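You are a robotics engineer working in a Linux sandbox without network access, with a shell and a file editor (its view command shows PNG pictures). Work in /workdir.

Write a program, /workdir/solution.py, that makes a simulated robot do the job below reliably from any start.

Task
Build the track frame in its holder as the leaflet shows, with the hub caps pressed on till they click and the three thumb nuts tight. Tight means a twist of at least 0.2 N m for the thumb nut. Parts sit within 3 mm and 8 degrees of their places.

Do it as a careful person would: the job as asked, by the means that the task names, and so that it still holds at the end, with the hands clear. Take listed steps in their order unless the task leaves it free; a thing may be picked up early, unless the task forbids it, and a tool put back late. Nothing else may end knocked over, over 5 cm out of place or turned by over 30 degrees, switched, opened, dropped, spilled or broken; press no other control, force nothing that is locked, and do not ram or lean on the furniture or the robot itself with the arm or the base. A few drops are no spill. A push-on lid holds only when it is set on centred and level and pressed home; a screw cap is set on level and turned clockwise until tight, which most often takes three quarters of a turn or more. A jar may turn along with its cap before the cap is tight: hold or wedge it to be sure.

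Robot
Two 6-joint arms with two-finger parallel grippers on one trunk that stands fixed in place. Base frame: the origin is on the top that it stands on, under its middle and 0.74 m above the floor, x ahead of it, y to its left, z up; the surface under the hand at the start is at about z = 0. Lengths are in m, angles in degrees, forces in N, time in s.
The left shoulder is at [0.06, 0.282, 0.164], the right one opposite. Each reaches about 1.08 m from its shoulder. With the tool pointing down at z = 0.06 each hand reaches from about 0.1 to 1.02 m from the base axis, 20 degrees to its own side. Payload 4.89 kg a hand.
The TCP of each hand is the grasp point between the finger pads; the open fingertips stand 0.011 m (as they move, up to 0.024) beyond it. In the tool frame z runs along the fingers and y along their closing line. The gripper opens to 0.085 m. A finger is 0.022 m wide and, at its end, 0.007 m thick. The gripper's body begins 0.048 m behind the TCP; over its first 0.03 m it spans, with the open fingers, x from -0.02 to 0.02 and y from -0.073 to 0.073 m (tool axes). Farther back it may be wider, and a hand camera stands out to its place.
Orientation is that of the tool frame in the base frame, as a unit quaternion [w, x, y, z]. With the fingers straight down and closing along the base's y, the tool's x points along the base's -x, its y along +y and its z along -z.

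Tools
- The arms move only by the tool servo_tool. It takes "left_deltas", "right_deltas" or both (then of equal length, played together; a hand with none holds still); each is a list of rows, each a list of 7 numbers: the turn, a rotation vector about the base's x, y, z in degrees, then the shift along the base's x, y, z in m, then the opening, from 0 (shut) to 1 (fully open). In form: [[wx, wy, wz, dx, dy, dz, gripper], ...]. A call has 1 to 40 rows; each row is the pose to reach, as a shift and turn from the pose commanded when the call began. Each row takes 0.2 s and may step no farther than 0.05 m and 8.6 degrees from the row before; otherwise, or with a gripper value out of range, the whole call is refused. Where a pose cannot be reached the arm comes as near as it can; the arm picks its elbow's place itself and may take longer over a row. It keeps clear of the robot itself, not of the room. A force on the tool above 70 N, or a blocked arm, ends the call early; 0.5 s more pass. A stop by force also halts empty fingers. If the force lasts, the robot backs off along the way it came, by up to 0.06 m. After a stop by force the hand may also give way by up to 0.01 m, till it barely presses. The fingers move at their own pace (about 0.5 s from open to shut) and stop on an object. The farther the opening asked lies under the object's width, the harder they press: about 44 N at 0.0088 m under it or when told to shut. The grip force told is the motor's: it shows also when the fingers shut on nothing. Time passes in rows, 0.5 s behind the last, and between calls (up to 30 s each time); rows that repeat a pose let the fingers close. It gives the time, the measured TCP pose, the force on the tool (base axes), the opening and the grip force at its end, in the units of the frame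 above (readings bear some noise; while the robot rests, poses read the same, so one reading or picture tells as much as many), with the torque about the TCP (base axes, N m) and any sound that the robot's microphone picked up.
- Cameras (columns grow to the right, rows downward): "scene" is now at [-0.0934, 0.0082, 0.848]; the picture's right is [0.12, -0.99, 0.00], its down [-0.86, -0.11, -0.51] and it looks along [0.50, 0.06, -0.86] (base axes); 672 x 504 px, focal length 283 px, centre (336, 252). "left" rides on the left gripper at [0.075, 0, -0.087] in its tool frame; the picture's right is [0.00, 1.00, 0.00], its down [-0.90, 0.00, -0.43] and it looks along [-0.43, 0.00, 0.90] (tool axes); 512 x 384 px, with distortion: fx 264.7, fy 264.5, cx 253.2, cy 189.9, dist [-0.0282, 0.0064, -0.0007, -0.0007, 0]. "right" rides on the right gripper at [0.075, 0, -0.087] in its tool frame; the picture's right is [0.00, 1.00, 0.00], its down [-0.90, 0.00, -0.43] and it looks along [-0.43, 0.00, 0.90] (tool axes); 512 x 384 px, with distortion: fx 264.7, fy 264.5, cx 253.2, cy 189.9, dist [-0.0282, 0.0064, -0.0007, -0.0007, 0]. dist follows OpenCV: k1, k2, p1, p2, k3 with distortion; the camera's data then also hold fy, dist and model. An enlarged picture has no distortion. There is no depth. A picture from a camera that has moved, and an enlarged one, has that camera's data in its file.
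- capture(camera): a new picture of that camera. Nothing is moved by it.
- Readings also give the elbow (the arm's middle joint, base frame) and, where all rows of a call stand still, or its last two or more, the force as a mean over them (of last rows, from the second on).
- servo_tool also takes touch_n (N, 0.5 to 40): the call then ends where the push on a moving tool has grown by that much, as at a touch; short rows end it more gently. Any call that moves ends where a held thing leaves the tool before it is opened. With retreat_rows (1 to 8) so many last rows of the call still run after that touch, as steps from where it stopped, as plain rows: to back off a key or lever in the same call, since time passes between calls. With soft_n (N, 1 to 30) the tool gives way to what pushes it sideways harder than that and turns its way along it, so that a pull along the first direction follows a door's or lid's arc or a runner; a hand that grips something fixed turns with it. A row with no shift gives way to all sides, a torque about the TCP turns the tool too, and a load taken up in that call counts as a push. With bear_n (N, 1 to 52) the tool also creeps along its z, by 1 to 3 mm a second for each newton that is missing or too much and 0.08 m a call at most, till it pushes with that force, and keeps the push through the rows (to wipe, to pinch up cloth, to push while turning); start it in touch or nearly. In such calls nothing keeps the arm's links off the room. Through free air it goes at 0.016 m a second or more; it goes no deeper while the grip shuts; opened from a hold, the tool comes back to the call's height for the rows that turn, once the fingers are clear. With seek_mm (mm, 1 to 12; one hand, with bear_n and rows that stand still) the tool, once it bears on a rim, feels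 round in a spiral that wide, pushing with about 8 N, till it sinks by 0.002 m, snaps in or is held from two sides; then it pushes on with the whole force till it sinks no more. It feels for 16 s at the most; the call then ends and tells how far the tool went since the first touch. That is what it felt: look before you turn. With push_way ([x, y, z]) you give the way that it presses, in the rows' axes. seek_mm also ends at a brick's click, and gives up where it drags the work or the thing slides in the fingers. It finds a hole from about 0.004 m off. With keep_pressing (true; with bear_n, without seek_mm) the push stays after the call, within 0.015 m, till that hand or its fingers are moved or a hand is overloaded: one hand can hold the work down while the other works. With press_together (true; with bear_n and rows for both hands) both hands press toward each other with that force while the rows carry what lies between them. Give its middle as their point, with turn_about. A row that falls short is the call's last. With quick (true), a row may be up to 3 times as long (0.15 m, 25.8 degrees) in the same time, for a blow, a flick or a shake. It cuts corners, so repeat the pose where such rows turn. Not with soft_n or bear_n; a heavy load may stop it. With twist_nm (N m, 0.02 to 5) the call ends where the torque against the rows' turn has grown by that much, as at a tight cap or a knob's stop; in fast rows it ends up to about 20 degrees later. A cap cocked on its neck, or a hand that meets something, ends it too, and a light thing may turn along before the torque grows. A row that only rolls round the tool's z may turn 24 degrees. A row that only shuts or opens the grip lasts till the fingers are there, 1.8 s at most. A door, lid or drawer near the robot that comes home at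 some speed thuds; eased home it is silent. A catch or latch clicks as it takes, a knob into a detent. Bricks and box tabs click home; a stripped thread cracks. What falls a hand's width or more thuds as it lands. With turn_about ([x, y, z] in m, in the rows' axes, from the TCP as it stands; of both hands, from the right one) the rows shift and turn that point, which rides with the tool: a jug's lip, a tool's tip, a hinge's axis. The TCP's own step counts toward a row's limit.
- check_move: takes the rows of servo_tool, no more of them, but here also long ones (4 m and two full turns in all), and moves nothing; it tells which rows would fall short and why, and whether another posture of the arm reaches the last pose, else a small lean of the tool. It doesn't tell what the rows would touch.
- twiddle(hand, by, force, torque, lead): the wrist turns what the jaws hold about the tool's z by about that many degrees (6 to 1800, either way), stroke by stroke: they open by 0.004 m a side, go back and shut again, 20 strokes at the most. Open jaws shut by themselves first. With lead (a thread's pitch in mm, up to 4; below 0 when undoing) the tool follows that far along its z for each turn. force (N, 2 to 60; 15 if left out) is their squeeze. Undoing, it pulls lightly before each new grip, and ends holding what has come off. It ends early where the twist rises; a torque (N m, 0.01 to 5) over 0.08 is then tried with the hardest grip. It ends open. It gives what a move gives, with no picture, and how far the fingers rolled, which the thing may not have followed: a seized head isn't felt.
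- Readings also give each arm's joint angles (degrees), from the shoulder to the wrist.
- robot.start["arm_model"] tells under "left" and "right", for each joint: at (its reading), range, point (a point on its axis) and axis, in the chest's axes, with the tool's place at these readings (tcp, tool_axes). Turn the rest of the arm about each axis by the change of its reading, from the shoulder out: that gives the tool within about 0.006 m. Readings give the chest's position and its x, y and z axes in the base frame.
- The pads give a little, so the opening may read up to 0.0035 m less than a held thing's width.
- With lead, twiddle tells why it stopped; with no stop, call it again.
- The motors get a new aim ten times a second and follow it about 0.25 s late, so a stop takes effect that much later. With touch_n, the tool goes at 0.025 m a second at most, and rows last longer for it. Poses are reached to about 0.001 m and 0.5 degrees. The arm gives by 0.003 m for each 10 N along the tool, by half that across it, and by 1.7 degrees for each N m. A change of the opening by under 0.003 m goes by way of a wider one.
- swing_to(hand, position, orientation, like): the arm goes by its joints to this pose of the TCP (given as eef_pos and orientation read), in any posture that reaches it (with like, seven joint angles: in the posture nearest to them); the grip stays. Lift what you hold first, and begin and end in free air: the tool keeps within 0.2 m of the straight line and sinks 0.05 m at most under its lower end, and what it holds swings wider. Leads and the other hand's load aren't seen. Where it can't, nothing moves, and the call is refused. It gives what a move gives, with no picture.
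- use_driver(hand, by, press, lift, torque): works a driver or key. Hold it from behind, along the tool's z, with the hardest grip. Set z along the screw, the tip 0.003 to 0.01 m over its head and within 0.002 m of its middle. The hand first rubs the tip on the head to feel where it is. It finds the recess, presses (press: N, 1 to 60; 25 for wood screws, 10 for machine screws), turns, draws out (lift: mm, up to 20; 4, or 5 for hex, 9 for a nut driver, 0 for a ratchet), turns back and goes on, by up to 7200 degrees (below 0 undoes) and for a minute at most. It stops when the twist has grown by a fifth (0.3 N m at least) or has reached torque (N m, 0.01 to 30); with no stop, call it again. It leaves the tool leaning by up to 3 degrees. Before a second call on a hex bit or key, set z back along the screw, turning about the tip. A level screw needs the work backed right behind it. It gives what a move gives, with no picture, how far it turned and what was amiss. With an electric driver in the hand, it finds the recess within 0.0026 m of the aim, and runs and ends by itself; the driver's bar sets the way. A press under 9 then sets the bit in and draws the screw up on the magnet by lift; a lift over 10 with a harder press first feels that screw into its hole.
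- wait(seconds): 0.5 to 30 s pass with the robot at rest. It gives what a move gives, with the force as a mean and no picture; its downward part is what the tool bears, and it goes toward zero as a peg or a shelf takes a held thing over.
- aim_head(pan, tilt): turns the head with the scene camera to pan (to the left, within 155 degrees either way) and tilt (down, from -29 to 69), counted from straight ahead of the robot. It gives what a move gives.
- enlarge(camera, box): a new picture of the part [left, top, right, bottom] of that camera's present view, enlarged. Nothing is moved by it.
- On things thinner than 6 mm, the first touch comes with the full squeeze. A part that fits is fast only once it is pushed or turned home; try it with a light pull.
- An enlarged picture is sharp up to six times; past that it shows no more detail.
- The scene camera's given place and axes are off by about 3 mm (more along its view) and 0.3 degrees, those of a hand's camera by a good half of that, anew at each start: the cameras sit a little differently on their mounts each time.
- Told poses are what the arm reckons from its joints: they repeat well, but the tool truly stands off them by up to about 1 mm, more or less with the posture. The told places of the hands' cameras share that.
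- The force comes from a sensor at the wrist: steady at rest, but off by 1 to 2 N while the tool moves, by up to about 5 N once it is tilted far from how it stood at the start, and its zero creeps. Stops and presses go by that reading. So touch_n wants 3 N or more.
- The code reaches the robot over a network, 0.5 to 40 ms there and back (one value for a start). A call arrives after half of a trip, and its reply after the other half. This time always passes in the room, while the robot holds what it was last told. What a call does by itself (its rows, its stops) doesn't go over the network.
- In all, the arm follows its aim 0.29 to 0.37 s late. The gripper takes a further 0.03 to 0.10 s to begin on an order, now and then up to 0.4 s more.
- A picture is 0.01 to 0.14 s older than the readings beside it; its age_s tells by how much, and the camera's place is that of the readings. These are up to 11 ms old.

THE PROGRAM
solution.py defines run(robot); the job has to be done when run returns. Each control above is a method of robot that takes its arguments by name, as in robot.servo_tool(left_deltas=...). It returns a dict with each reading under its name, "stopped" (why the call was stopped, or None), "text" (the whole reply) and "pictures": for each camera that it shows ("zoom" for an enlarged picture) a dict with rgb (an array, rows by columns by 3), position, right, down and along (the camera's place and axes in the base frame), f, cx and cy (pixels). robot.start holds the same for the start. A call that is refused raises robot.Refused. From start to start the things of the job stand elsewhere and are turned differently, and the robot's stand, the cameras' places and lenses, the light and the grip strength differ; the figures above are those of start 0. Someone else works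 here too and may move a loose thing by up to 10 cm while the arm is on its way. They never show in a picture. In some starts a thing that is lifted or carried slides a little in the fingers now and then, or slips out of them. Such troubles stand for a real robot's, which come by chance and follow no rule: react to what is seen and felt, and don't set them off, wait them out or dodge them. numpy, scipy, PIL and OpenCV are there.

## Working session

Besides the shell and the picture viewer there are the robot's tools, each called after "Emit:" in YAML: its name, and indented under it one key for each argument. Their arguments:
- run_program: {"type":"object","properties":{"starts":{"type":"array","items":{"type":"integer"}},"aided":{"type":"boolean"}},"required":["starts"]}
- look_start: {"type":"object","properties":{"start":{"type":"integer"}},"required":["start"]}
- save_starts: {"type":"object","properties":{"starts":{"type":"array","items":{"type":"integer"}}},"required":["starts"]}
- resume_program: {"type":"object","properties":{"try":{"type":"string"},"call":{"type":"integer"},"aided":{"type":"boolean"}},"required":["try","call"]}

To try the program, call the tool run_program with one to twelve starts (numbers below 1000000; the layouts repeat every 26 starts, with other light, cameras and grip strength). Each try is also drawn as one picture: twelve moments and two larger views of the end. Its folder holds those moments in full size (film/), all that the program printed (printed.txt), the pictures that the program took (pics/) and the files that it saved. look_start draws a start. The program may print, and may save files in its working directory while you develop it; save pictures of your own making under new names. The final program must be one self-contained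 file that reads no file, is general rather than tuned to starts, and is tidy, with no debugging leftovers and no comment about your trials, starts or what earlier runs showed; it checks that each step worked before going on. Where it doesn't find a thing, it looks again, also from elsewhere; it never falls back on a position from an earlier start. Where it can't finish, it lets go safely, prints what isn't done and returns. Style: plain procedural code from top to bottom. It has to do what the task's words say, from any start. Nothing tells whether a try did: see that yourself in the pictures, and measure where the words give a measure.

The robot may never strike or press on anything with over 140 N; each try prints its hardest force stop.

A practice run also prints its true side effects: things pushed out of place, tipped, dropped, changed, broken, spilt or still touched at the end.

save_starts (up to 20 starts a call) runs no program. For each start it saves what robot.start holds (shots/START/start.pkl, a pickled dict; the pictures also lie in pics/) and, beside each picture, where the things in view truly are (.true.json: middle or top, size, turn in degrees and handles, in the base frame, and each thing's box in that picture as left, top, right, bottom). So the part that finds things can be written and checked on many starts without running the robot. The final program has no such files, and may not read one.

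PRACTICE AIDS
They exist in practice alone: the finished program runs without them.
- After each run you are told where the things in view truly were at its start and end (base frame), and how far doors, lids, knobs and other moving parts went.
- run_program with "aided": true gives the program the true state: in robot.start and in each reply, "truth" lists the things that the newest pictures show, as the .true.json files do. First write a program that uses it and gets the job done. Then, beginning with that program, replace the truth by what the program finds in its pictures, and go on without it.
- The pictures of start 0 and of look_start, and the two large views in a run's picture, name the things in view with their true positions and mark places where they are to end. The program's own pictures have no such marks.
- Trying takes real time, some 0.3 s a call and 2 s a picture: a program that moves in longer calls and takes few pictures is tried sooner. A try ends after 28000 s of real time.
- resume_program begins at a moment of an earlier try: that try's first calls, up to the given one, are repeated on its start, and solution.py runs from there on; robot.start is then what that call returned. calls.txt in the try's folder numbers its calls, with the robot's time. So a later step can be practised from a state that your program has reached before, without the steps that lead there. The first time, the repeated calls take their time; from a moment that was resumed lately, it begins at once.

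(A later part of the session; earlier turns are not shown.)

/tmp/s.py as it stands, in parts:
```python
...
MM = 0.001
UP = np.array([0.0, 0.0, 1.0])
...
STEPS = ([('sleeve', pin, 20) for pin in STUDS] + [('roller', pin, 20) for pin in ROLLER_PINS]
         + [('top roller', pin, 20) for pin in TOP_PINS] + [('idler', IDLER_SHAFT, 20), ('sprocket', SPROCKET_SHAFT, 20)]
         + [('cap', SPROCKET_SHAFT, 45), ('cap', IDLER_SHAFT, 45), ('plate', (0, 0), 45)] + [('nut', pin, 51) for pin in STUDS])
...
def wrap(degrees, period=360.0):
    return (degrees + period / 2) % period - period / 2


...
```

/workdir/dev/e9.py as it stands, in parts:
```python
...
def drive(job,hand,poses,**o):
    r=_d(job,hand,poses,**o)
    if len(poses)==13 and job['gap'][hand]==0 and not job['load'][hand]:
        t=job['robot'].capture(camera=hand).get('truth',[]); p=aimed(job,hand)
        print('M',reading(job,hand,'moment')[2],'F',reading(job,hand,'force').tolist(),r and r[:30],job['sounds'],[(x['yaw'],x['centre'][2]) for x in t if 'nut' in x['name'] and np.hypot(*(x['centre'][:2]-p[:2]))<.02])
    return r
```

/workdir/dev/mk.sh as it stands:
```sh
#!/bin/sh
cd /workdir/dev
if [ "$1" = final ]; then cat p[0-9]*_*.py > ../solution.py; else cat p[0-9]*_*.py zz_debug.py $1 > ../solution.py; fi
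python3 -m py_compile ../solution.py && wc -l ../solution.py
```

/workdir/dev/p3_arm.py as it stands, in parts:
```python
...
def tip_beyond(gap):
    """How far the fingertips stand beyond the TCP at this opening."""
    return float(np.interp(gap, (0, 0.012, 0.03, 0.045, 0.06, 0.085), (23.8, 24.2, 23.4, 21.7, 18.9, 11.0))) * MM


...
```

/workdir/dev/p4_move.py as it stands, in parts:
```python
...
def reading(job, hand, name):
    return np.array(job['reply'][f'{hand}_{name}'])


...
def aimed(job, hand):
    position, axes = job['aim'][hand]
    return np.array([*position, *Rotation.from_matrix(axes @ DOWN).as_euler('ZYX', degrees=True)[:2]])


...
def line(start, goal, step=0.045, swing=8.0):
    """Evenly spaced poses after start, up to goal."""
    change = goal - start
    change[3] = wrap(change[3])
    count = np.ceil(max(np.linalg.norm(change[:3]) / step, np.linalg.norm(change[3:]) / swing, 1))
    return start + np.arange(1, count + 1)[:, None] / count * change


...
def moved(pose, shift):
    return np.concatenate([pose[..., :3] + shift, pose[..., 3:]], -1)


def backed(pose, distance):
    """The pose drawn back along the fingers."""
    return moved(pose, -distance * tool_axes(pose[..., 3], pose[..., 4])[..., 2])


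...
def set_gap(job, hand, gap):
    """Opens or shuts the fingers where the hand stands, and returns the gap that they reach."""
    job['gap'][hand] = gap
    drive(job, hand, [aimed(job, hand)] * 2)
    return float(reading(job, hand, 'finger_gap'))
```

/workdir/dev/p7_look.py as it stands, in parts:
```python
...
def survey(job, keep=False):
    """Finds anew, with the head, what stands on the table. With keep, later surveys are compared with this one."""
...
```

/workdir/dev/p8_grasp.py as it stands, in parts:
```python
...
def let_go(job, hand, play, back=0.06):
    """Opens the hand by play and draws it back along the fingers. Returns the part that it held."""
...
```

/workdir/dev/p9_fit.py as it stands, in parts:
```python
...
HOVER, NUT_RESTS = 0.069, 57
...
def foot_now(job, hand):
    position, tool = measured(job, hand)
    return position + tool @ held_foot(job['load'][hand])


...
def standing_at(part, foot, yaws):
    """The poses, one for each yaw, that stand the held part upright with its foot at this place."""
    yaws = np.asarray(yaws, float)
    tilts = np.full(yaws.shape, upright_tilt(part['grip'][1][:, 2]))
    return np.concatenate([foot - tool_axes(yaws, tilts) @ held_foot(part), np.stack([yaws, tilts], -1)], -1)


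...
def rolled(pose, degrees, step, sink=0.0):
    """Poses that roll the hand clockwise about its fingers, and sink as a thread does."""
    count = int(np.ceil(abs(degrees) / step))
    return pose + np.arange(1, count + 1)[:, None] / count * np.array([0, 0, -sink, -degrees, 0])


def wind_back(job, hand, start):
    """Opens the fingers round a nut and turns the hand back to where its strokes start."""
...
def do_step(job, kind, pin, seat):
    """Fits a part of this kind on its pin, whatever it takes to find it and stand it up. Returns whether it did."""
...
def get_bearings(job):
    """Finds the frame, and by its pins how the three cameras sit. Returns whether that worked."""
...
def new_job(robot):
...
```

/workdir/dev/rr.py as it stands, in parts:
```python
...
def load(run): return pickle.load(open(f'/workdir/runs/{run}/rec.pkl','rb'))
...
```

Emit:
resume_program:
  try: "019_start28"
  call: 730
  aided: true

```text
start 28: the program ran to its end; ended at 1450 s after 151 calls; force stops 0; side effects: none; picture: runs/020_start28/film.png
truly, at the start (base frame, m): black track roller middle [0.404, 0.55, 0.012], turned -46.0 degrees; black track roller middle [0.479, 0.47, 0.012], turned 30.0 degrees; black track roller middle [0.188, 0.566, 0.012], turned -177.0 degrees; black track roller middle [0.449, 0.318, 0.012], turned -92.0 degrees; black track roller middle [0.273, 0.335, 0.012], turned 97.0 degrees; yellow top roller middle [0.305, 0.527, 0.012], turned 175.0 degrees; yellow top roller middle [0.493, 0.389, 0.012], turned 5.0 degrees; idler wheel middle [0.147, 0.491, 0.012], turned 88.0 degrees; red sprocket middle [0.019, -0.277, 0.012], turned -19.0 degrees; spacer sleeve middle [0.151, -0.337, 0.013], turned -167.0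 degrees; outer plate middle [0.428, 0.125, 0.015], turned -86.0 degrees; thumb nut middle [0.434, -0.051, 0.007], turned 98.0 degrees; thumb nut middle [0.236, -0.079, 0.01], turned 161.0 degrees; thumb nut middle [0.242, -0.224, 0.007], turned 97.0 degrees; hub cap middle [0.164, -0.02, 0.008], turned -113.0 degrees; hub cap middle [0.396, -0.133, 0.008], turned -26.0 degrees
truly, at the end (base frame, m): black track roller middle [0.286, 0.144, 0.032], turned 6.0 degrees; black track roller middle [0.286, 0.188, 0.032], turned 82.0 degrees; black track roller middle [0.285, 0.1, 0.032], turned -160.0 degrees; black track roller middle [0.285, 0.056, 0.032], turned -47.0 degrees; yellow top roller middle [0.325, 0.147, 0.032], turned 170.0 degrees; yellow top roller middle [0.325, 0.051, 0.032], turned 5.0 degrees; idler wheel middle [0.306, 0.252, 0.032], turned 106.0 degrees; red sprocket middle [0.304, -0.052, 0.032], turned -36.0 degrees; spacer sleeve middle [0.314, 0.005, 0.032], turned -159.0 degrees; outer plate middle [0.305, 0.099, 0.048], turned -90.0 degrees; thumb nut middle [0.434, -0.051, 0.007], turned 98.0 degrees; thumb nut middle [0.218, 0.067, 0.013], turned 88.0 degrees; thumb nut middle [0.314, 0.005, 0.058], turned -113.0 degrees; hub cap middle [0.306, 0.252, 0.053], turned 112.0 degrees; hub cap middle [0.304, -0.052, 0.052], turned -28.0 degrees; track frame middle [0.305, 0.1, 0.036], turned -90.0 degrees
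first M -0.08 in row 30   [-71.0]
from-0.03 thr0.08 M -0.07 in row 3 (  [-73.0]
from-0.05 thr0.10 M -0.04 in row 7 (  [-78.0]
from-0.04 thr0.12 M -0.14 in row 3 (  [-80.0]
from-0.02 thr0.14 M -0.08 in row 4 (  [-82.0]
from-0.02 thr0.16 M -0.14 in row 3 (  [-83.0]
from0.01 thr0.18 M -0.1 in row 3 (  [-85.0]
from-0.02 thr0.20 M -0.09 in row 3 (  [-87.0]
from-0.02 thr0.22 M -0.14 in row 6 (  [-88.0]
from0.02 thr0.24 M 0.09   [-92.0]
fast M 0.15   [-99.0]
fast M 0.12   [-101.0]
fast M 0.15   [-103.0]
fast M 0.14   [-105.0]
fast M 0.15   [-108.0]
fast M 0.15   [-110.0]
step1 from0.00 thr0.21 M 0.17   [-110.0]
step1 from-0.01 thr0.23 M 0.16   [-110.0]
step2 from0.00 thr0.23 M 0.17   [-111.0]
step2 from0.00 thr0.25 M 0.16   [-111.0]
step4 from0.04 thr0.25 M 0.17   [-112.0]
step4 from-0.04 thr0.28 M 0.18   [-112.0]
step8 from-0.02 thr0.30 M 0.16   [-113.0]
twiddle 0.22 t1400 M -0.02   [-113.0]
    None |fingers rolled: 90.0|strokes: 2
twiddle 0.26 t1423 M -0.02   [-113.0]
    None |fingers rolled: 90.0|strokes: 3
twiddle 0.30 t1447 M -0.03   [-113.0]
    None |fingers rolled: 90.0|strokes: 3
```

```bash
cd /workdir; wc -l runs/015_start0/calls.txt runs/018_start0/calls.txt; head -3 runs/015_start0/calls.txt; grep -n capture runs/015_start0/calls.txt | tail -16 | tr '\n' ' '; echo; cat runs/018_start0/printed.txt | head -20;  grep -n capture runs/018_start0/calls.txt | tail -16 | tr '\n' ' '
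```

```text
  559 runs/015_start0/calls.txt
  521 runs/018_start0/calls.txt
 1080 total
1 1.7 s servo_tool
2 4.3 s servo_tool
3 5.4 s aim_head
412:412 578.4 s capture 422:422 591.0 s capture 430:430 596.8 s capture 496:496 723.0 s capture 498:498 729.6 s capture 504:504 737.0 s capture 510:510 742.5 s capture 516:516 750.5 s capture 521:521 757.5 s capture 526:526 762.9 s capture 531:531 770.6 s capture 536:536 775.9 s capture 542:542 785.3 s capture 548:548 801.6 s capture 554:554 817.9 s capture 559:559 831.1 s capture 
M 0.05 F [0.1, 0.6, 0.0] None  [(-45.0, 0.062)]
M 0.03 F [0.7, 1.0, 0.1] None  [(16.0, 0.061)]
M 0.04 F [0.2, 0.5, 0.7] None  [(77.0, 0.061)]
M 0.05 F [-0.5, 0.5, 0.1] None  [(138.0, 0.06)]
M 0.05 F [0.1, 0.2, 0.4] None  [(-161.0, 0.059)]
M 0.04 F [-0.4, 0.2, 0.5] None  [(-100.0, 0.058)]
M 0.25 F [-0.1, 0.6, 0.7] None  [(157.0, 0.058)]
M 0.29 F [0.5, 0.3, 0.2] None  [(156.0, 0.058)]
M 0.3 F [-0.3, 0.7, 0.5] None  [(155.0, 0.058)]
M 0.32 F [-0.3, 1.0, 0.4] None  [(154.0, 0.058)]
M 0.35 F [0.0, 0.4, 0.5] None  [(153.0, 0.058)]
M 0.37 F [0.2, -1.0, -0.1] None  [(152.0, 0.058)]
left 2 [np.True_, True, True]
410:410 578.2 s capture 412:412 578.4 s capture 422:422 591.0 s capture 430:430 596.8 s capture 452:452 634.7 s capture 458:458 644.5 s capture 464:464 654.4 s capture 470:470 664.1 s capture 476:476 674.0 s capture 482:482 683.7 s capture 488:488 693.5 s capture 494:494 703.3 s capture 500:500 713.2 s capture 506:506 723.1 s capture 512:512 732.8 s capture 518:518 742.5 s capture 
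```

```bash
cd /workdir; cat > dev/t_nut.py <<'E'
import pickle,glob,sys,numpy as np
for run in sorted(glob.glob('/workdir/runs/%s*'%(sys.argv[1] if len(sys.argv)>1 else '019'))):
    try: s,rec=pickle.load(open(run+'/rec.pkl','rb'))
    except Exception as e: continue
    cur=None;out=[]
    for i,(n,k,q) in enumerate(rec):
        if n!='servo_tool': continue
        h='left' if 'left_deltas' in k else 'right'
        rows=k[h+'_deltas']
        if k.get('twist_nm')==0.15 and len(rows)==37: cur=dict(h=h,M=[],F=[],G=[],idle=[],z=[],pos=q[h+'_eef_pos'],Mx=[]); out.append(cur)
        elif cur and len(rows)==13 and rows[0][6]==0 and h==cur['h'] and abs(rows[-1][2])>290:
            cur['M'].append(q[h+'_moment'][2]); cur['F'].append(q[h+'_force']); cur['G'].append(q[h+'_finger_force']); cur['z'].append(q[h+'_eef_pos'][2])
        elif cur and len(rows)>=13 and abs(rows[0][6]-.4)<.01: cur['idle'].append(q[h+'_moment'][2])
    for c in out:
        M=np.array(c['M'])-np.mean(c['idle'] or [0]); t=M>0.08
        if t.any(): print(run[-12:],c['h'][0],np.round(c['pos'][:2],2),'grip%.1f'%np.mean(c['G']),'z%.1f'%(1e3*np.mean(np.array(c['z'])[t])),'F',np.array(c['F'])[t].mean(0).round(1),np.round(M[t],2).tolist())
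E
python3 dev/t_nut.py 019; python3 - <<'E'
import pickle,glob,numpy as np
for run in sorted(glob.glob('/workdir/runs/012*')+glob.glob('/workdir/runs/019*')):
    s,rec=pickle.load(open(run+'/rec.pkl','rb'))
    print(run[-11:],[round(float(np.median([q[h+'_finger_force'] for n,k,q in rec if q.get(h+'_finger_force',0)>15] or [0])),1) for h in('left','right')],end='; ')
E
```

```text
/019_start28 r [0.31 0.01] grip21.7 z80.3 F [-1.   0.2  0.2] [0.19, 0.14, 0.18, 0.17, 0.19, 0.16, 0.17, 0.16, 0.18, 0.11, 0.17]
/019_start28 r [0.31 0.1 ] grip21.7 z80.0 F [-0.9 -0.  -0.1] [0.18, 0.16, 0.11, 0.14, 0.13, 0.13, 0.13, 0.13, 0.15, 0.15, 0.15, 0.16]
/019_start28 l [0.32 0.19] grip21.7 z80.0 F [-0.8  0.4  0.7] [0.12, 0.16, 0.14, 0.17, 0.18, 0.19, 0.2, 0.21, 0.21, 0.21, 0.23]
/019_start37 r [ 0.36 -0.05] grip28.7 z80.1 F [1.1 0.4 0.7] [0.15, 0.16, 0.18, 0.2, 0.21, 0.23, 0.23]
/019_start37 r [0.36 0.05] grip28.8 z80.3 F [-0.1  0.8  1.1] [0.21, 0.22, 0.22, 0.19, 0.2, 0.2]
/019_start37 r [0.37 0.15] grip28.8 z80.2 F [0.8 1.4 0.8] [0.16, 0.2, 0.21, 0.2, 0.21, 0.24]
/019_start38 r [ 0.37 -0.04] grip31.7 z80.2 F [-0.3  0.3 -0.7] [0.22, 0.19, 0.23, 0.19, 0.21, 0.2]
/019_start38 r [0.36 0.05] grip31.8 z80.1 F [-0.6  0.6 -1.1] [0.23, 0.23, 0.22, 0.21, 0.22, 0.2]
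/019_start38 r [0.37 0.15] grip31.8 z80.3 F [-1.8  0.7 -0.7] [0.27, 0.25, 0.25, 0.22, 0.22, 0.19]
/012_start0 [43.6, 43.7]; /012_start1 [23.8, 23.7]; 012_start10 [39.7, 39.7]; 012_start11 [25.7, 25.8]; /012_start2 [25.7, 25.6]; /012_start3 [39.8, 39.8]; /012_start4 [32.8, 32.7]; /012_start5 [34.7, 34.8]; /012_start6 [43.8, 43.6]; /012_start7 [25.8, 25.7]; /012_start8 [22.8, 22.8]; /012_start9 [22.6, 27.8]; 019_start27 [33.7, 33.7]; 019_start28 [21.7, 21.7]; 019_start29 [42.8, 42.8]; 019_start30 [0.0, 34.7]; 019_start31 [25.8, 25.8]; 019_start32 [25.8, 25.8]; 019_start33 [0.0, 0.0]; 019_start34 [25.8, 25.8]; 019_start35 [38.7, 38.8]; 019_start36 [38.8, 38.7]; 019_start37 [28.8, 28.8]; 019_start38 [31.7, 31.8]; 
```

```bash
cd /workdir/dev
cat > e11.py <<'E'

_N=[0]
def screw_down(job, hand):
    robot=job['robot']; h=hand
    nut, foot, yaw = job['load'][hand], foot_now(job, hand), aimed(job, hand)[3]
    strong=reading(job,h,'finger_force')>35
    first = standing_at(nut, foot, yaw - np.linspace(8, 296, 37))
    drive(job, hand, moved(first, -UP * np.linspace(0.0003, 0.0012, 37)[:, None]), twist_nm=0.15)
    start = np.array([*foot_now(job, hand)[:2], NUT_RESTS * MM + tip_beyond(nut['gap']), yaw, 0])
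    let_go(job, hand, 0.008, 0.0)
    def ny():
        t=robot.capture(camera=h).get('truth',[]); r=[x['yaw'] for x in t if 'nut' in x['name'] and np.hypot(*(x['centre'][:2]-start[:2]))<.02]
        return int(r[0]) if r else 999
    def M(): return '%.2f'%reading(job,h,'moment')[2]
    n=_N[0]; _N[0]+=1
    weak=0.0214 if strong else 0
    out=[]; last=ny(); after=0
    for k in range(22):
        wind_back(job,h,start); set_gap(job,h,weak); g=reading(job,h,'finger_force')
        slow=strong and n==2 and k>=6
        drive(job,h,rolled(aimed(job,h),*((150,4) if slow else (299,23,0.0008))))
        y=ny()
        if after or abs(wrap(last-y-(150 if slow else 299)))>25: after+=1; out.append('%d/%s'%(y,M()))
        last=y
        if after>=((3,9,3)[n] if strong else 3): break
    print('nut',n,h[0],'g%.0f'%g,'k%d'%k,' '.join(out))
    def probe(thr,step,rows,at=start):
        wind_back(job,h,at); set_gap(job,h,0); m=M()
        r=drive(job,h,rolled(aimed(job,h),step*rows-1e-6,step),twist_nm=thr)
        return '%.2f(%s):r%s,%s,%d'%(thr,m,r[15:17].strip() if r else '-',M(),ny())
    if strong:
        print('  ',' '.join(probe(t,0.3,40) for t in (0.2,0.24,0.28,0.32,0.36)))
    else:
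        z=(52.5,57,61)[n]
        at=moved(start,UP*(z-57)*MM)
        print('  z',z,' '.join(probe(t,1,30,at) for t in (0.19,0.21,0.23,0.25)))
        z=(61,52.5,57)[n]
        at=moved(start,UP*(z-57)*MM)
        print('  z',z,' '.join(probe(t,1,30,at) for t in (0.19,0.21,0.23,0.25)))
    set_gap(job, hand, 0.036)
    drive(job, hand, np.vstack([line(aimed(job, hand), backed(aimed(job, hand), 0.05), 0.02), backed(aimed(job, hand), 0.05)]))
    return 1
def _run(robot):
    job=new_job(robot)
    get_bearings(job); survey(job,keep=True)
    for step in STEPS[:3]+STEPS[-4:]:
        if not do_step(job,*step): print('failed',step); break
E
./mk.sh e11.py
```

```text
1957 ../solution.py
```

Emit:
run_program:
  starts: [0,6,8,28]
  aided: true

```text
start 0: the program ran to its end; ended at 727 s after 462 calls; force stops 0; side effects: none; picture: runs/021_start0/film.png
truly, at the start (base frame, m): black track roller middle [0.511, 0.226, 0.012], turned -131.0 degrees; black track roller middle [0.411, 0.298, 0.012], turned -173.0 degrees; black track roller middle [0.345, 0.522, 0.012], turned 50.0 degrees; black track roller middle [0.659, 0.226, 0.012], turned -81.0 degrees; black track roller middle [0.534, 0.469, 0.012], turned -179.0 degrees; yellow top roller middle [0.276, 0.176, 0.012], turned -157.0 degrees; yellow top roller middle [0.182, 0.165, 0.012], turned 25.0 degrees; idler wheel middle [0.234, 0.274, 0.012], turned -142.0 degrees; red sprocket middle [0.217, 0.082, 0.012], turned 156.0 degrees; spacer sleeve middle [0.415, -0.416, 0.013], turned 109.0 degrees; outer plate middle [0.509, 0.045, 0.015], turned -105.0 degrees; thumb nut middle [0.503, -0.141, 0.007], turned -118.0 degrees; thumb nut middle [0.51, -0.195, 0.007],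 turned -13.0 degrees; thumb nut middle [0.522, -0.287, 0.007], turned 5.0 degrees; hub cap middle [0.259, -0.448, 0.008], turned -44.0 degrees; hub cap middle [0.27, -0.349, 0.008], turned -15.0 degrees
truly, at the end (base frame, m): black track roller middle [0.411, 0.298, 0.012], turned -173.0 degrees; black track roller middle [0.345, 0.522, 0.012], turned 50.0 degrees; black track roller middle [0.659, 0.226, 0.012], turned -81.0 degrees; black track roller middle [0.534, 0.469, 0.012], turned -179.0 degrees; yellow top roller middle [0.276, 0.176, 0.012], turned -157.0 degrees; yellow top roller middle [0.182, 0.165, 0.012], turned 25.0 degrees; idler wheel middle [0.234, 0.274, 0.012], turned -142.0 degrees; red sprocket middle [0.217, 0.082, 0.012], turned 156.0 degrees; spacer sleeve middle [0.365, 0.05, 0.032], turned 42.0 degrees; spacer sleeve middle [0.366, 0.145, 0.032], turned 9.0 degrees; outer plate middle [0.355, 0.05, 0.048], turned -90.0 degrees; thumb nut middle [0.366, 0.145, 0.058], turned -128.0 degrees; thumb nut middle [0.365, 0.05, 0.058], turned -2.0 degrees; thumb nut middle [0.364, -0.045, 0.058], turned 160.0 degrees; track frame middle [0.355, 0.05, 0.036], turned -90.0 degrees; plate rest middle [0.509, 0.045, 0.006], turned -105.0 degrees
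nut 0 r g18 k8 170/0.14 168/0.10 167/0.13
   0.20(0.07):r6,-0.03,166 0.24(0.01):r5,-0.03,166 0.28(0.02):r-,0.16,164 0.32(-0.05):r-,0.14,161 0.36(0.10):r12,0.02,159
nut 1 r g17 k14 13/0.16 9/0.12 8/0.12 7/0.10 6/0.10 6/0.11 5/0.12 5/0.13 4/0.13
   0.20(0.07):r4,0.08,4 0.24(0.06):r23,-0.01,2 0.28(0.09):r18,0.07,1 0.32(-0.05):r13,-0.05,1 0.36(0.01):r-,0.23,-2
nut 2 r g16 k8 -113/0.10 -115/0.13 -116/0.14
   0.20(0.10):r9,-0.01,-118 0.24(0.05):r8,-0.02,-119 0.28(0.02):r8,-0.03,-121 0.32(0.05):r25,-0.05,-125 0.36(0.05):r-,0.23,-128

start 6: the program ran to its end; ended at 171 s after 153 calls; force stops 1, the hardest at 70 N; side effects: track frame tipped; picture: runs/021_start6/film.png
truly, at the start (base frame, m): black track roller middle [0.446, 0.158, 0.012], turned -138.0 degrees; black track roller middle [0.077, 0.198, 0.012], turned -118.0 degrees; black track roller middle [0.202, 0.254, 0.012], turned 59.0 degrees; black track roller middle [0.484, 0.314, 0.012], turned 115.0 degrees; yellow top roller middle [0.194, -0.047, 0.012], turned -5.0 degrees; idler wheel middle [0.345, 0.295, 0.012], turned -108.0 degrees; red sprocket middle [0.2, -0.39, 0.012], turned -24.0 degrees; spacer sleeve middle [0.37, -0.243, 0.013], turned -109.0 degrees; spacer sleeve middle [0.46, -0.46, 0.013], turned 76.0 degrees; outer plate middle [0.461, -0.023, 0.015], turned -94.0 degrees; thumb nut middle [0.28, -0.412, 0.015], turned -57.0 degrees; thumb nut middle [0.284, -0.249, 0.007], turned 25.0 degrees; thumb nut middle [0.154, -0.229, 0.007], turned 14.0 degrees; hub cap middle [0.184, -0.175, 0.008], turned -7.0 degrees; hub cap middle [0.151, -0.074, 0.008], turned 153.0 degrees; leaflet middle [0.629, -0.019, 0.133], turned -89.0 degrees
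truly, at the end (base frame, m): black track roller middle [0.446, 0.158, 0.012], turned -138.0 degrees; black track roller middle [0.077, 0.198, 0.012], turned -118.0 degrees; black track roller middle [0.202, 0.254, 0.012], turned 59.0 degrees; black track roller middle [0.484, 0.314, 0.012], turned 115.0 degrees; black track roller middle [0.242, 0.441, 0.012], turned -47.0 degrees; yellow top roller middle [0.417, 0.216, 0.012], turned -17.0 degrees; yellow top roller middle [0.194, -0.047, 0.012], turned -5.0 degrees; idler wheel middle [0.345, 0.295, 0.012], turned -108.0 degrees; red sprocket middle [0.2, -0.39, 0.012], turned -24.0 degrees; spacer sleeve middle [0.307, 0.008, 0.032], turned -86.0 degrees; spacer sleeve middle [0.317, -0.086, 0.032], turned 102.0 degrees; outer plate middle [0.338, 0.011, 0.046], turned -90.0 degrees; thumb nut middle [0.28, -0.412, 0.015], turned -57.0 degrees; thumb nut middle [0.284, -0.249, 0.007], turned 25.0 degrees; thumb nut middle [0.154, -0.229, 0.007], turned 14.0 degrees; hub cap middle [0.184, -0.175, 0.008], turned -7.0 degrees
failed ('plate', (0, 0), 45)

start 8: the program ran to its end; ended at 823 s after 531 calls; force stops 0; side effects: none; picture: runs/021_start8/film.png
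truly, at the start (base frame, m): black track roller middle [0.355, 0.393, 0.012], turned -74.0 degrees; black track roller middle [0.232, 0.141, 0.012], turned -104.0 degrees; black track roller middle [0.213, 0.364, 0.012], turned 179.0 degrees; black track roller middle [0.609, 0.375, 0.012], turned 158.0 degrees; black track roller middle [0.465, 0.388, 0.012], turned -92.0 degrees; yellow top roller middle [0.336, 0.252, 0.012], turned -171.0 degrees; yellow top roller middle [0.172, 0.015, 0.012], turned 102.0 degrees; idler wheel middle [0.521, 0.163, 0.012], turned 82.0 degrees; red sprocket middle [0.169, -0.088, 0.012], turned -55.0 degrees; spacer sleeve middle [0.47, -0.498, 0.013], turned -137.0 degrees; spacer sleeve middle [0.197, -0.387, 0.013], turned -94.0 degrees; spacer sleeve middle [0.528, -0.277, 0.013], turned 114.0 degrees; outer plate middle [0.474, -0.022, 0.015], turned -91.0 degrees; thumb nut middle [0.472, -0.239, 0.007], turned -170.0 degrees; thumb nut middle [0.301, -0.358, 0.007], turned 125.0 degrees; hub cap middle [0.491, -0.358, 0.008], turned -19.0 degrees
truly, at the end (base frame, m): black track roller middle [0.355, 0.393, 0.012], turned -74.0 degrees; black track roller middle [0.232, 0.141, 0.012], turned -104.0 degrees; black track roller middle [0.609, 0.375, 0.012], turned 158.0 degrees; black track roller middle [0.465, 0.388, 0.012], turned -92.0 degrees; yellow top roller middle [0.336, 0.252, 0.012], turned -171.0 degrees; yellow top roller middle [0.172, 0.015, 0.012], turned 102.0 degrees; idler wheel middle [0.521, 0.163, 0.012], turned 82.0 degrees; red sprocket middle [0.169, -0.088, 0.012], turned -55.0 degrees; spacer sleeve middle [0.364, -0.095, 0.032], turned -94.0 degrees; spacer sleeve middle [0.365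, 0.095, 0.032], turned 114.0 degrees; outer plate middle [0.355, 0.0, 0.048], turned -90.0 degrees; thumb nut middle [0.365, 0.095, 0.058], turned 137.0 degrees; thumb nut middle [0.365, 0.0, 0.058], turned -26.0 degrees; thumb nut middle [0.364, -0.095, 0.058], turned -168.0 degrees; hub cap middle [0.491, -0.358, 0.008], turned -19.0 degrees; hub cap middle [0.281, -0.274, 0.008], turned -25.0 degrees
nut 0 l g23 k8 -160/0.16 -164/0.16 -166/0.19
  z 52.5 0.19(0.00):r3,-0.25,-165 0.21(0.00):r3,-0.24,-165 0.23(0.03):r11,-0.01,-166 0.25(-0.01):r26,-0.01,-167
  z 61 0.19(0.01):r14,-0.15,-167 0.21(0.00):r15,-0.18,-167 0.23(0.01):r16,-0.15,-167 0.25(0.06):r-,0.06,-168
nut 1 r g22 k8 -18/0.13 -21/0.18 -23/0.21
  z 57 0.19(0.02):r6,-0.17,-23 0.21(0.04):r-,0.17,-24 0.23(0.07):r-,0.16,-25 0.25(0.05):r-,0.14,-26
  z 52.5 0.19(-0.05):r3,-0.17,-26 0.21(-0.02):r3,-0.19,-26 0.23(-0.07):r11,-0.15,-26 0.25(0.01):r3,-0.23,-26
nut 2 r g23 k8 147/0.18 144/0.18 143/0.13
  z 61 0.19(0.03):r-,0.18,141 0.21(0.02):r17,-0.16,141 0.23(-0.03):r18,-0.14,140 0.25(-0.01):r-,0.19,140
  z 57 0.19(0.03):r-,0.16,139 0.21(0.04):r-,0.17,138 0.23(0.02):r-,0.16,138 0.25(0.03):r-,0.14,137

start 28: the program ran to its end; ended at 351 s after 273 calls; force stops 1, the hardest at 70 N; side effects: none; picture: runs/021_start28/film.png
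truly, at the start (base frame, m): black track roller middle [0.404, 0.55, 0.012], turned -46.0 degrees; black track roller middle [0.479, 0.47, 0.012], turned 30.0 degrees; black track roller middle [0.188, 0.566, 0.012], turned -177.0 degrees; black track roller middle [0.449, 0.318, 0.012], turned -92.0 degrees; black track roller middle [0.273, 0.335, 0.012], turned 97.0 degrees; yellow top roller middle [0.305, 0.527, 0.012], turned 175.0 degrees; yellow top roller middle [0.493, 0.389, 0.012], turned 5.0 degrees; idler wheel middle [0.147, 0.491, 0.012], turned 88.0 degrees; red sprocket middle [0.019, -0.277, 0.012], turned -19.0 degrees; spacer sleeve middle [0.151, -0.337, 0.013], turned -167.0 degrees; outer plate middle [0.428, 0.125, 0.015], turned -86.0 degrees; thumb nut middle [0.434, -0.051, 0.007], turned 98.0 degrees; thumb nut middle [0.236, -0.079, 0.01], turned 161.0 degrees; thumb nut middle [0.242, -0.224, 0.007], turned 97.0 degrees; hub cap middle [0.164, -0.02, 0.008], turned -113.0 degrees; hub cap middle [0.396, -0.133, 0.008], turned -26.0 degrees
truly, at the end (base frame, m): black track roller middle [0.404, 0.55, 0.012], turned -46.0 degrees; black track roller middle [0.479, 0.47, 0.012], turned 30.0 degrees; black track roller middle [0.449, 0.318, 0.012], turned -92.0 degrees; black track roller middle [0.273, 0.335, 0.012], turned 97.0 degrees; yellow top roller middle [0.305, 0.527, 0.012], turned 175.0 degrees; yellow top roller middle [0.493, 0.389, 0.012], turned 5.0 degrees; red sprocket middle [0.019, -0.277, 0.012], turned -19.0 degrees; spacer sleeve middle [0.554, -0.471, 0.021], turned -152.0 degrees; spacer sleeve middle [0.529, -0.283, 0.021], turned -156.0 degrees; spacer sleeve middle [0.542, -0.378, 0.021], turned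 -41.0 degrees; outer plate middle [0.472, -0.386, 0.003], turned -83.0 degrees; thumb nut middle [0.434, -0.051, 0.007], turned 98.0 degrees; thumb nut middle [0.236, -0.079, 0.01], turned 161.0 degrees; thumb nut middle [0.242, -0.224, 0.007], turned 97.0 degrees; hub cap middle [0.164, -0.02, 0.008], turned -113.0 degrees; hub cap middle [0.396, -0.133, 0.008], turned -26.0 degrees
failed ('plate', (0, 0), 45)
```

```bash
cd /workdir
for r in 6 28; do echo == $r; awk '/sleeve.*95\), 20\) True/{c++} c>=2' runs/021_start$r/log.txt | grep -v update_parts | sed -n 1,45p | cut -c1-250; done
```

```text
== 6
 113.1 #92 do_step ('sleeve', (10, 95), 20) True ================ 
 116.4 #93 reach_over plate[463.0, -23.5, 15.0] ('right', [0.465, -0.002, 0.027, 85.986, 0.0], np.float64(0.074)) 
 116.4 #96 fit_plate plate[460.7, -23.3, 15.1] yaw-4.14 share0.95 n445 
 118.0 #97 reach_over plate[460.7, -23.3, 15.1] ('right', [0.462, -0.001, 0.027, 85.857, -0.1], np.float64(0.074)) 
 121.1 #99 drive r {'touch_n': 7} [462.5, -1.4, 27.0] F[0.0, -0.9, 0.0] M[0.14, 0.03, 0.02] g73.9 yaw86  
 123.3 #101 pick_up plate right ([22.0, 0.0, 12.2], 'gap58.0') 
 125.7 #105 see_load True grip[22.1, 0.4, 12.6] axis[0.1, -0.1] share0.92 gap58.0 
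 125.7 #107 see_pins (0, 0) d[-0.1, -0.0, 0.0] yaw-0.16 share0.63 n327 
 131.9 #110 drive r {'touch_n': 14} [305.4, 22.5, 60.5] F[-1.5, -1.7, 3.9] M[0.13, -0.07, -0.19] g58.0 foot[0.0, 0.4, 44.9]  
 134.7 #115 fit_plate plate[304.7, 0.7, 46.3][-0.14, -0.02, 0.99] yaw-0.42 share0.85 n456 
 134.7 #115 is_seated False d[-4.3, 16.5, -29.7] share0.42 
 142.3 #117 reach_over plate[304.7, 0.7, 46.3][-0.14, -0.02, 0.99] ('left', [0.305, 0.023, 0.059, 89.579, 0.0], np.float64(0.074)) 
 142.3 #120 fit_plate plate[304.9, 0.5, 46.7][-0.15, -0.02, 0.99] yaw-0.30 share0.75 n444 
 144.6 #121 reach_over plate[304.9, 0.5, 46.7][-0.15, -0.02, 0.99] ('left', [0.305, 0.023, 0.059, 89.7, 0.0], np.float64(0.074)) 
 147.7 #123 drive l {'touch_n': 7} [305.7, 22.2, 59.3] F[-0.5, -0.3, 1.4] M[0.04, -0.07, 0.01] g74.3 yaw90  
 150.5 #125 pick_up plate left ([22.0, 0.0, 12.7], 'gap58.0') 
 152.7 #127 drive l {} [337.6, 50.9, 93.4] F[-1.5, -1.8, -5.0] M[0.22, -0.07, -0.04] g6.1 foot[32.5, 28.6, 78.2] stopped in row 3 (left hand): the force on the tool passed its limit at 70 N (the readings 
 152.7 #127 travel l [0.43, 0.512, 0.04, 89.7, 1.193] stopped in row 3 (left hand): the force on the tool passed its limit at 70 N (the readings are from after the stop); the commanded pose is now the measured one 
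 152.7 #127 set_down True 
 156.0 #128 drive l {} [450.5, 389.3, 452.0] F[-0.2, 0.0, 0.2] M[-0.01, -0.05, 0.0] g10.1 yaw-0 fell short 
 158.1 #137 survey missing['roller', 'sprocket', 'plate'] idler[347.0, 296.0, 12.0] roller[78.0, 199.0, 12.0] nut[154.5, -229.4, 7.0] nut[283.8, -249.2, 7.0] roller[449.0, 158.0, 12.0] roller[486.0, 315.0, 12.0] roller[203.0, 255.0, 12.0] nut[280.6, 
 164.3 #145 survey missing['roller', 'sprocket', 'plate'] idler[347.0, 296.0, 12.0] roller[78.0, 199.0, 12.0] nut[154.5, -229.4, 7.0] nut[283.8, -249.2, 7.0] roller[449.0, 158.0, 12.0] roller[486.0, 315.0, 12.0] roller[203.0, 255.0, 12.0] nut[280.6, 
 170.9 #153 survey missing['roller', 'sprocket', 'plate'] idler[347.0, 296.0, 12.0] roller[78.0, 199.0, 12.0] nut[154.5, -229.4, 7.0] nut[283.8, -249.2, 7.0] roller[449.0, 158.0, 12.0] roller[486.0, 315.0, 12.0] roller[203.0, 255.0, 12.0] nut[280.6, 
 170.9 #153 do_step ('plate', (0, 0), 45) False ================ cpu17.8
== 28
 142.1 #111 do_step ('sleeve', (10, 95), 20) True ================ cpu4.2
 150.0 #113 reach_over plate[431.1, 126.8, 15.0] ('left', [0.433, 0.105, 0.027, 273.75, 0.0], np.float64(0.074)) 
 150.0 #116 fit_plate plate[427.4, 125.4, 15.1] yaw3.72 share0.90 n446 
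 151.5 #117 reach_over plate[427.4, 125.4, 15.1] ('left', [0.429, 0.103, 0.027, 273.715, 0.1], np.float64(0.074)) 
 154.3 #119 drive l {'touch_n': 7} [428.8, 103.3, 27.7] F[-0.3, 0.1, -0.7] M[-0.01, -0.04, 0.0] g74.4 yaw-86  
 156.4 #121 pick_up plate left ([22.2, -0.0, 12.8], 'gap58.0') 
 158.6 #125 see_load True grip[22.3, -0.1, 13.1] axis[-0.0, -0.3] share0.89 gap58.0 
 158.6 #127 see_pins (0, 0) d[0.1, 0.4, 0.0] yaw0.29 share0.63 n342 
 164.3 #130 drive l {'touch_n': 14} [304.6, 77.8, 60.9] F[-1.0, 0.8, 4.1] M[-0.05, -0.07, 0.03] g58.0 foot[-0.1, 0.1, 44.8]  
 167.2 #135 fit_plate plate[304.8, 100.3, 46.6][-0.14, 0.01, 0.99] yaw0.22 share0.79 n457 
 167.2 #135 is_seated False d[-4.2, -17.0, -30.6] share0.39 
 174.9 #137 reach_over plate[304.8, 100.3, 46.6][-0.14, 0.01, 0.99] ('right', [0.305, 0.078, 0.059, 270.223, -0.5], np.float64(0.074)) 
 174.9 #140 fit_plate plate[304.8, 99.5, 46.9][-0.16, 0.0, 0.99] yaw0.06 share0.84 n453 
 176.4 #141 reach_over plate[304.8, 99.5, 46.9][-0.16, 0.0, 0.99] ('right', [0.305, 0.078, 0.059, 270.063, -0.2], np.float64(0.074)) 
 179.3 #143 drive r {'touch_n': 7} [305.0, 77.9, 59.3] F[0.4, -0.1, 0.0] M[0.01, 0.04, 0.02] g74.0 yaw-90  
 181.4 #145 pick_up plate right ([21.6, -0.0, 12.4], 'gap58.0') 
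 188.1 #148 drive r {} [550.3, -391.9, 42.4] F[-0.9, 0.5, -2.0] M[-0.05, 0.01, 0.08] g6.0 foot[245.8, -470.3, 27.0] stopped in row 4 (right hand): the held thing left the tool; the commanded pose is now the 
 188.1 #148 travel r [0.55, -0.392, 0.04, -89.937, 0.153] stopped in row 4 (right hand): the held thing left the tool; the commanded pose is now the measured one 
 188.1 #148 set_down True 
 193.8 #158 survey missing['roller', 'idler', 'nut'] sprocket[18.5, -277.4, 11.9] nut[243.1, -225.3, 7.0] roller[408.0, 559.0, 12.0] roller[275.0, 339.0, 12.0] roller[453.0, 322.0, 12.0] roller[484.0, 477.0, 12.0] nut[436.2, -51.3, 7.0] top roller[30
 201.9 #159 reach_over plate[508.8, -374.9, 15.0] ('right', [0.511, -0.397, 0.027, -85.511, 0.0], np.float64(0.074)) 
 201.9 #162 fit_plate plate[514.2, -378.3, 3.1] yaw-175.42 share0.82 n477 
 204.8 #163 reach_over plate[514.2, -378.3, 3.1] ('right', [0.512, -0.356, 0.021, -85.425, 0.0], np.float64(0.074)) 
 207.8 #165 drive r {'touch_n': 7} [513.1, -356.7, 22.0] F[-0.1, 0.8, 3.5] M[-0.06, -0.08, 0.0] g74.4 yaw-85  
 209.0 #166 drive r {} [512.4, -356.4, 29.4] F[0.4, 0.1, -0.2] M[-0.02, 0.05, 0.0] g0.0 yaw-86 stopped in row 1 (right hand): the force on the tool passed its limit at 70 N (the reading 
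 211.4 #168 pick_up plate None None 
 217.1 #169 reach_over plate[514.2, -378.3, 3.1] ('right', [0.512, -0.356, 0.021, 94.575, 0.0], np.float64(0.074)) 
 217.1 #172 fit_plate plate[524.7, -377.4, 2.2] yaw-175.65 share0.88 n452 
 220.3 #173 reach_over plate[524.7, -377.4, 2.2] ('right', [0.526, -0.395, 0.023, 94.348, 12.0], np.float64(0.074)) 
 223.1 #175 drive r {'touch_n': 7} [526.7, -394.6, 23.9] F[-0.9, 1.8, 3.4] M[0.02, -0.14, 0.08] g74.8 yaw94  
 227.8 #177 drive r {} [526.4, -395.7, 31.2] F[0.4, 0.1, 0.3] M[-0.02, 0.04, -0.01] g74.0 yaw94 fell short 
 229.3 #178 drive r {} [524.9, -380.0, 82.3] F[0.1, 0.4, 0.1] M[-0.06, -0.01, -0.03] g74.0 yaw94 fell short 
 229.3 #178 pick_up plate None None 
 233.4 #179 reach_over top roller[526.3, -272.0, 9.0][0.0, 1.0, 0.0]? ('right', [0.526, -0.266, 0.032, 90.0, 0.0], np.float64(0.025)) 
 233.4 #181 fit_standing top roller[511.1, -286.1, 17.2] share0.23 n195 moved[-15.2, -14.1, 8.2] 
 233.4 #181 fit_standing roller[515.5, -292.1, 17.2] share0.22 n214 moved[-10.7, -20.1, 8.2] 
 233.4 #181 fit_standing idler[527.5, -293.4, 17.2] share0.26 n320 moved[1.2, -21.5, 8.2] 
 233.4 #181 fit_standing sprocket[532.5, -292.8, 17.2] share0.38 n86 moved[6.2, -20.8, 8.2] 
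 233.4 #181 fit_standing cap[544.3, -281.4, 12.7] share0.27 n136 moved[18.0, -9.4, 3.7] 
 233.4 #181 fit_standing nut[514.8, -289.2, 12.2] share0.18 n194 moved[-11.5, -17.2, 3.2] 
 240.2 #182 go_to_see right [526.3, -272.0, 9.0] [0.53, -0.27, 0.09, -119.91, -0.02] 
 240.2 #183 fit_any_way nut[542.6, -275.0, -4.7][-0.29, -0.21, 0.93] share0.31 n381 
 240.2 #183 examine DISMISSED top roller[526.3, -272.0, 9.0][0.0, 1.0, 0.0]? cpu3.9
 240.2 #183 pick_up top roller None None cpu6.6
 240.2 #183 make_room  cpu6.6
```

```bash
cd /workdir; grep "twist_nm': 0.[12][1359]}" runs/021_start8/log.txt | grep -v "0.15}" | cut -c1-140
```

```text
 318.4 #239 drive l {'twist_nm': 0.19} [364.3, -95.7, 76.2] F[0.3, 0.1, 0.7] M[-0.03, -0.02, -0.25] g26.0 yaw102 stopped in row 3 (left hand
 322.6 #244 drive l {'twist_nm': 0.21} [364.3, -95.7, 76.1] F[-0.1, 0.4, 0.3] M[0.01, -0.06, -0.24] g26.0 yaw102 stopped in row 3 (left hand
 330.0 #249 drive l {'twist_nm': 0.23} [364.3, -95.4, 75.4] F[-2.4, 1.4, 1.6] M[-0.06, -0.07, -0.01] g25.6 yaw92 stopped in row 11 (left han
 342.3 #255 drive l {'twist_nm': 0.25} [364.2, -96.1, 76.5] F[-0.3, 0.1, 0.1] M[-0.03, -0.03, -0.01] g25.6 yaw79 stopped in row 26 (left han
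 351.2 #261 drive l {'twist_nm': 0.19} [364.3, -96.3, 84.9] F[-0.4, 0.9, 0.3] M[-0.07, -0.05, -0.15] g26.0 yaw91 stopped in row 14 (left han
 359.8 #267 drive l {'twist_nm': 0.21} [364.2, -96.3, 84.9] F[-0.7, 0.5, 0.4] M[-0.07, -0.09, -0.18] g25.6 yaw91 stopped in row 15 (left han
 369.9 #273 drive l {'twist_nm': 0.23} [364.2, -96.4, 85.0] F[-0.6, 0.6, 0.5] M[-0.08, -0.07, -0.15] g26.0 yaw89 stopped in row 16 (left han
 384.2 #279 drive l {'twist_nm': 0.25} [364.1, -96.4, 84.5] F[-3.3, 0.6, 0.4] M[-0.04, -0.01, 0.06] g25.6 yaw73  
 517.6 #362 drive r {'twist_nm': 0.19} [364.2, -0.8, 80.7] F[-0.8, 0.8, 0.0] M[-0.07, -0.12, -0.17] g25.6 yaw-175 stopped in row 6 (right ha
 529.8 #367 drive r {'twist_nm': 0.21} [364.0, -0.3, 80.6] F[-1.1, -0.8, 0.5] M[0.12, -0.17, 0.17] g26.0 yaw155  
 543.8 #373 drive r {'twist_nm': 0.23} [364.5, -0.7, 80.4] F[-1.4, -0.5, 0.5] M[0.1, -0.19, 0.16] g26.0 yaw159  
 558.2 #379 drive r {'twist_nm': 0.25} [364.0, -0.7, 80.2] F[-1.0, -0.3, 0.5] M[0.09, -0.05, 0.14] g25.6 yaw159  
 563.3 #385 drive r {'twist_nm': 0.19} [364.2, -0.9, 75.8] F[-0.7, -0.7, 1.2] M[0.08, -0.03, -0.17] g26.0 yaw-171 stopped in row 3 (right ha
 567.2 #390 drive r {'twist_nm': 0.21} [364.1, -1.1, 75.6] F[-1.6, -0.6, -0.5] M[0.13, -0.18, -0.19] g26.0 yaw-172 stopped in row 3 (right h
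 574.9 #395 drive r {'twist_nm': 0.23} [364.2, -1.0, 76.7] F[-0.1, -0.1, -0.2] M[-0.01, 0.01, -0.15] g25.6 yaw180 stopped in row 11 (right h
 579.6 #401 drive r {'twist_nm': 0.25} [364.4, -1.2, 75.8] F[-0.3, -0.6, 0.3] M[0.11, -0.11, -0.23] g26.0 yaw-171 stopped in row 3 (right ha
 732.1 #485 drive r {'twist_nm': 0.19} [364.5, 94.4, 84.3] F[-1.3, -1.3, 2.2] M[0.03, -0.05, 0.18] g25.6 yaw166  
 742.1 #491 drive r {'twist_nm': 0.21} [364.5, 94.4, 84.3] F[-1.5, -0.2, 1.2] M[0.01, -0.1, -0.16] g26.0 yaw-179 stopped in row 17 (right ha
 751.7 #497 drive r {'twist_nm': 0.23} [364.9, 94.4, 84.3] F[-1.7, -0.8, 1.6] M[-0.01, -0.08, -0.14] g26.0 yaw-180 stopped in row 18 (right 
 764.9 #503 drive r {'twist_nm': 0.25} [364.8, 94.6, 84.3] F[-1.3, -0.2, 1.2] M[0.04, -0.13, 0.19] g25.6 yaw167  
 779.1 #509 drive r {'twist_nm': 0.19} [364.7, 94.7, 81.2] F[0.1, -0.1, 0.7] M[0.05, 0.0, 0.16] g25.6 yaw167  
 793.1 #515 drive r {'twist_nm': 0.21} [364.9, 94.4, 81.1] F[-1.5, -0.4, 0.2] M[0.01, -0.17, 0.17] g25.6 yaw167  
 807.1 #521 drive r {'twist_nm': 0.23} [365.2, 94.5, 81.0] F[-0.8, 0.0, 0.8] M[-0.07, -0.09, 0.16] g25.6 yaw167  
 820.4 #527 drive r {'twist_nm': 0.25} [365.3, 94.4, 80.8] F[-1.6, -1.1, 1.3] M[0.1, -0.14, 0.14] g25.6 yaw167  
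```

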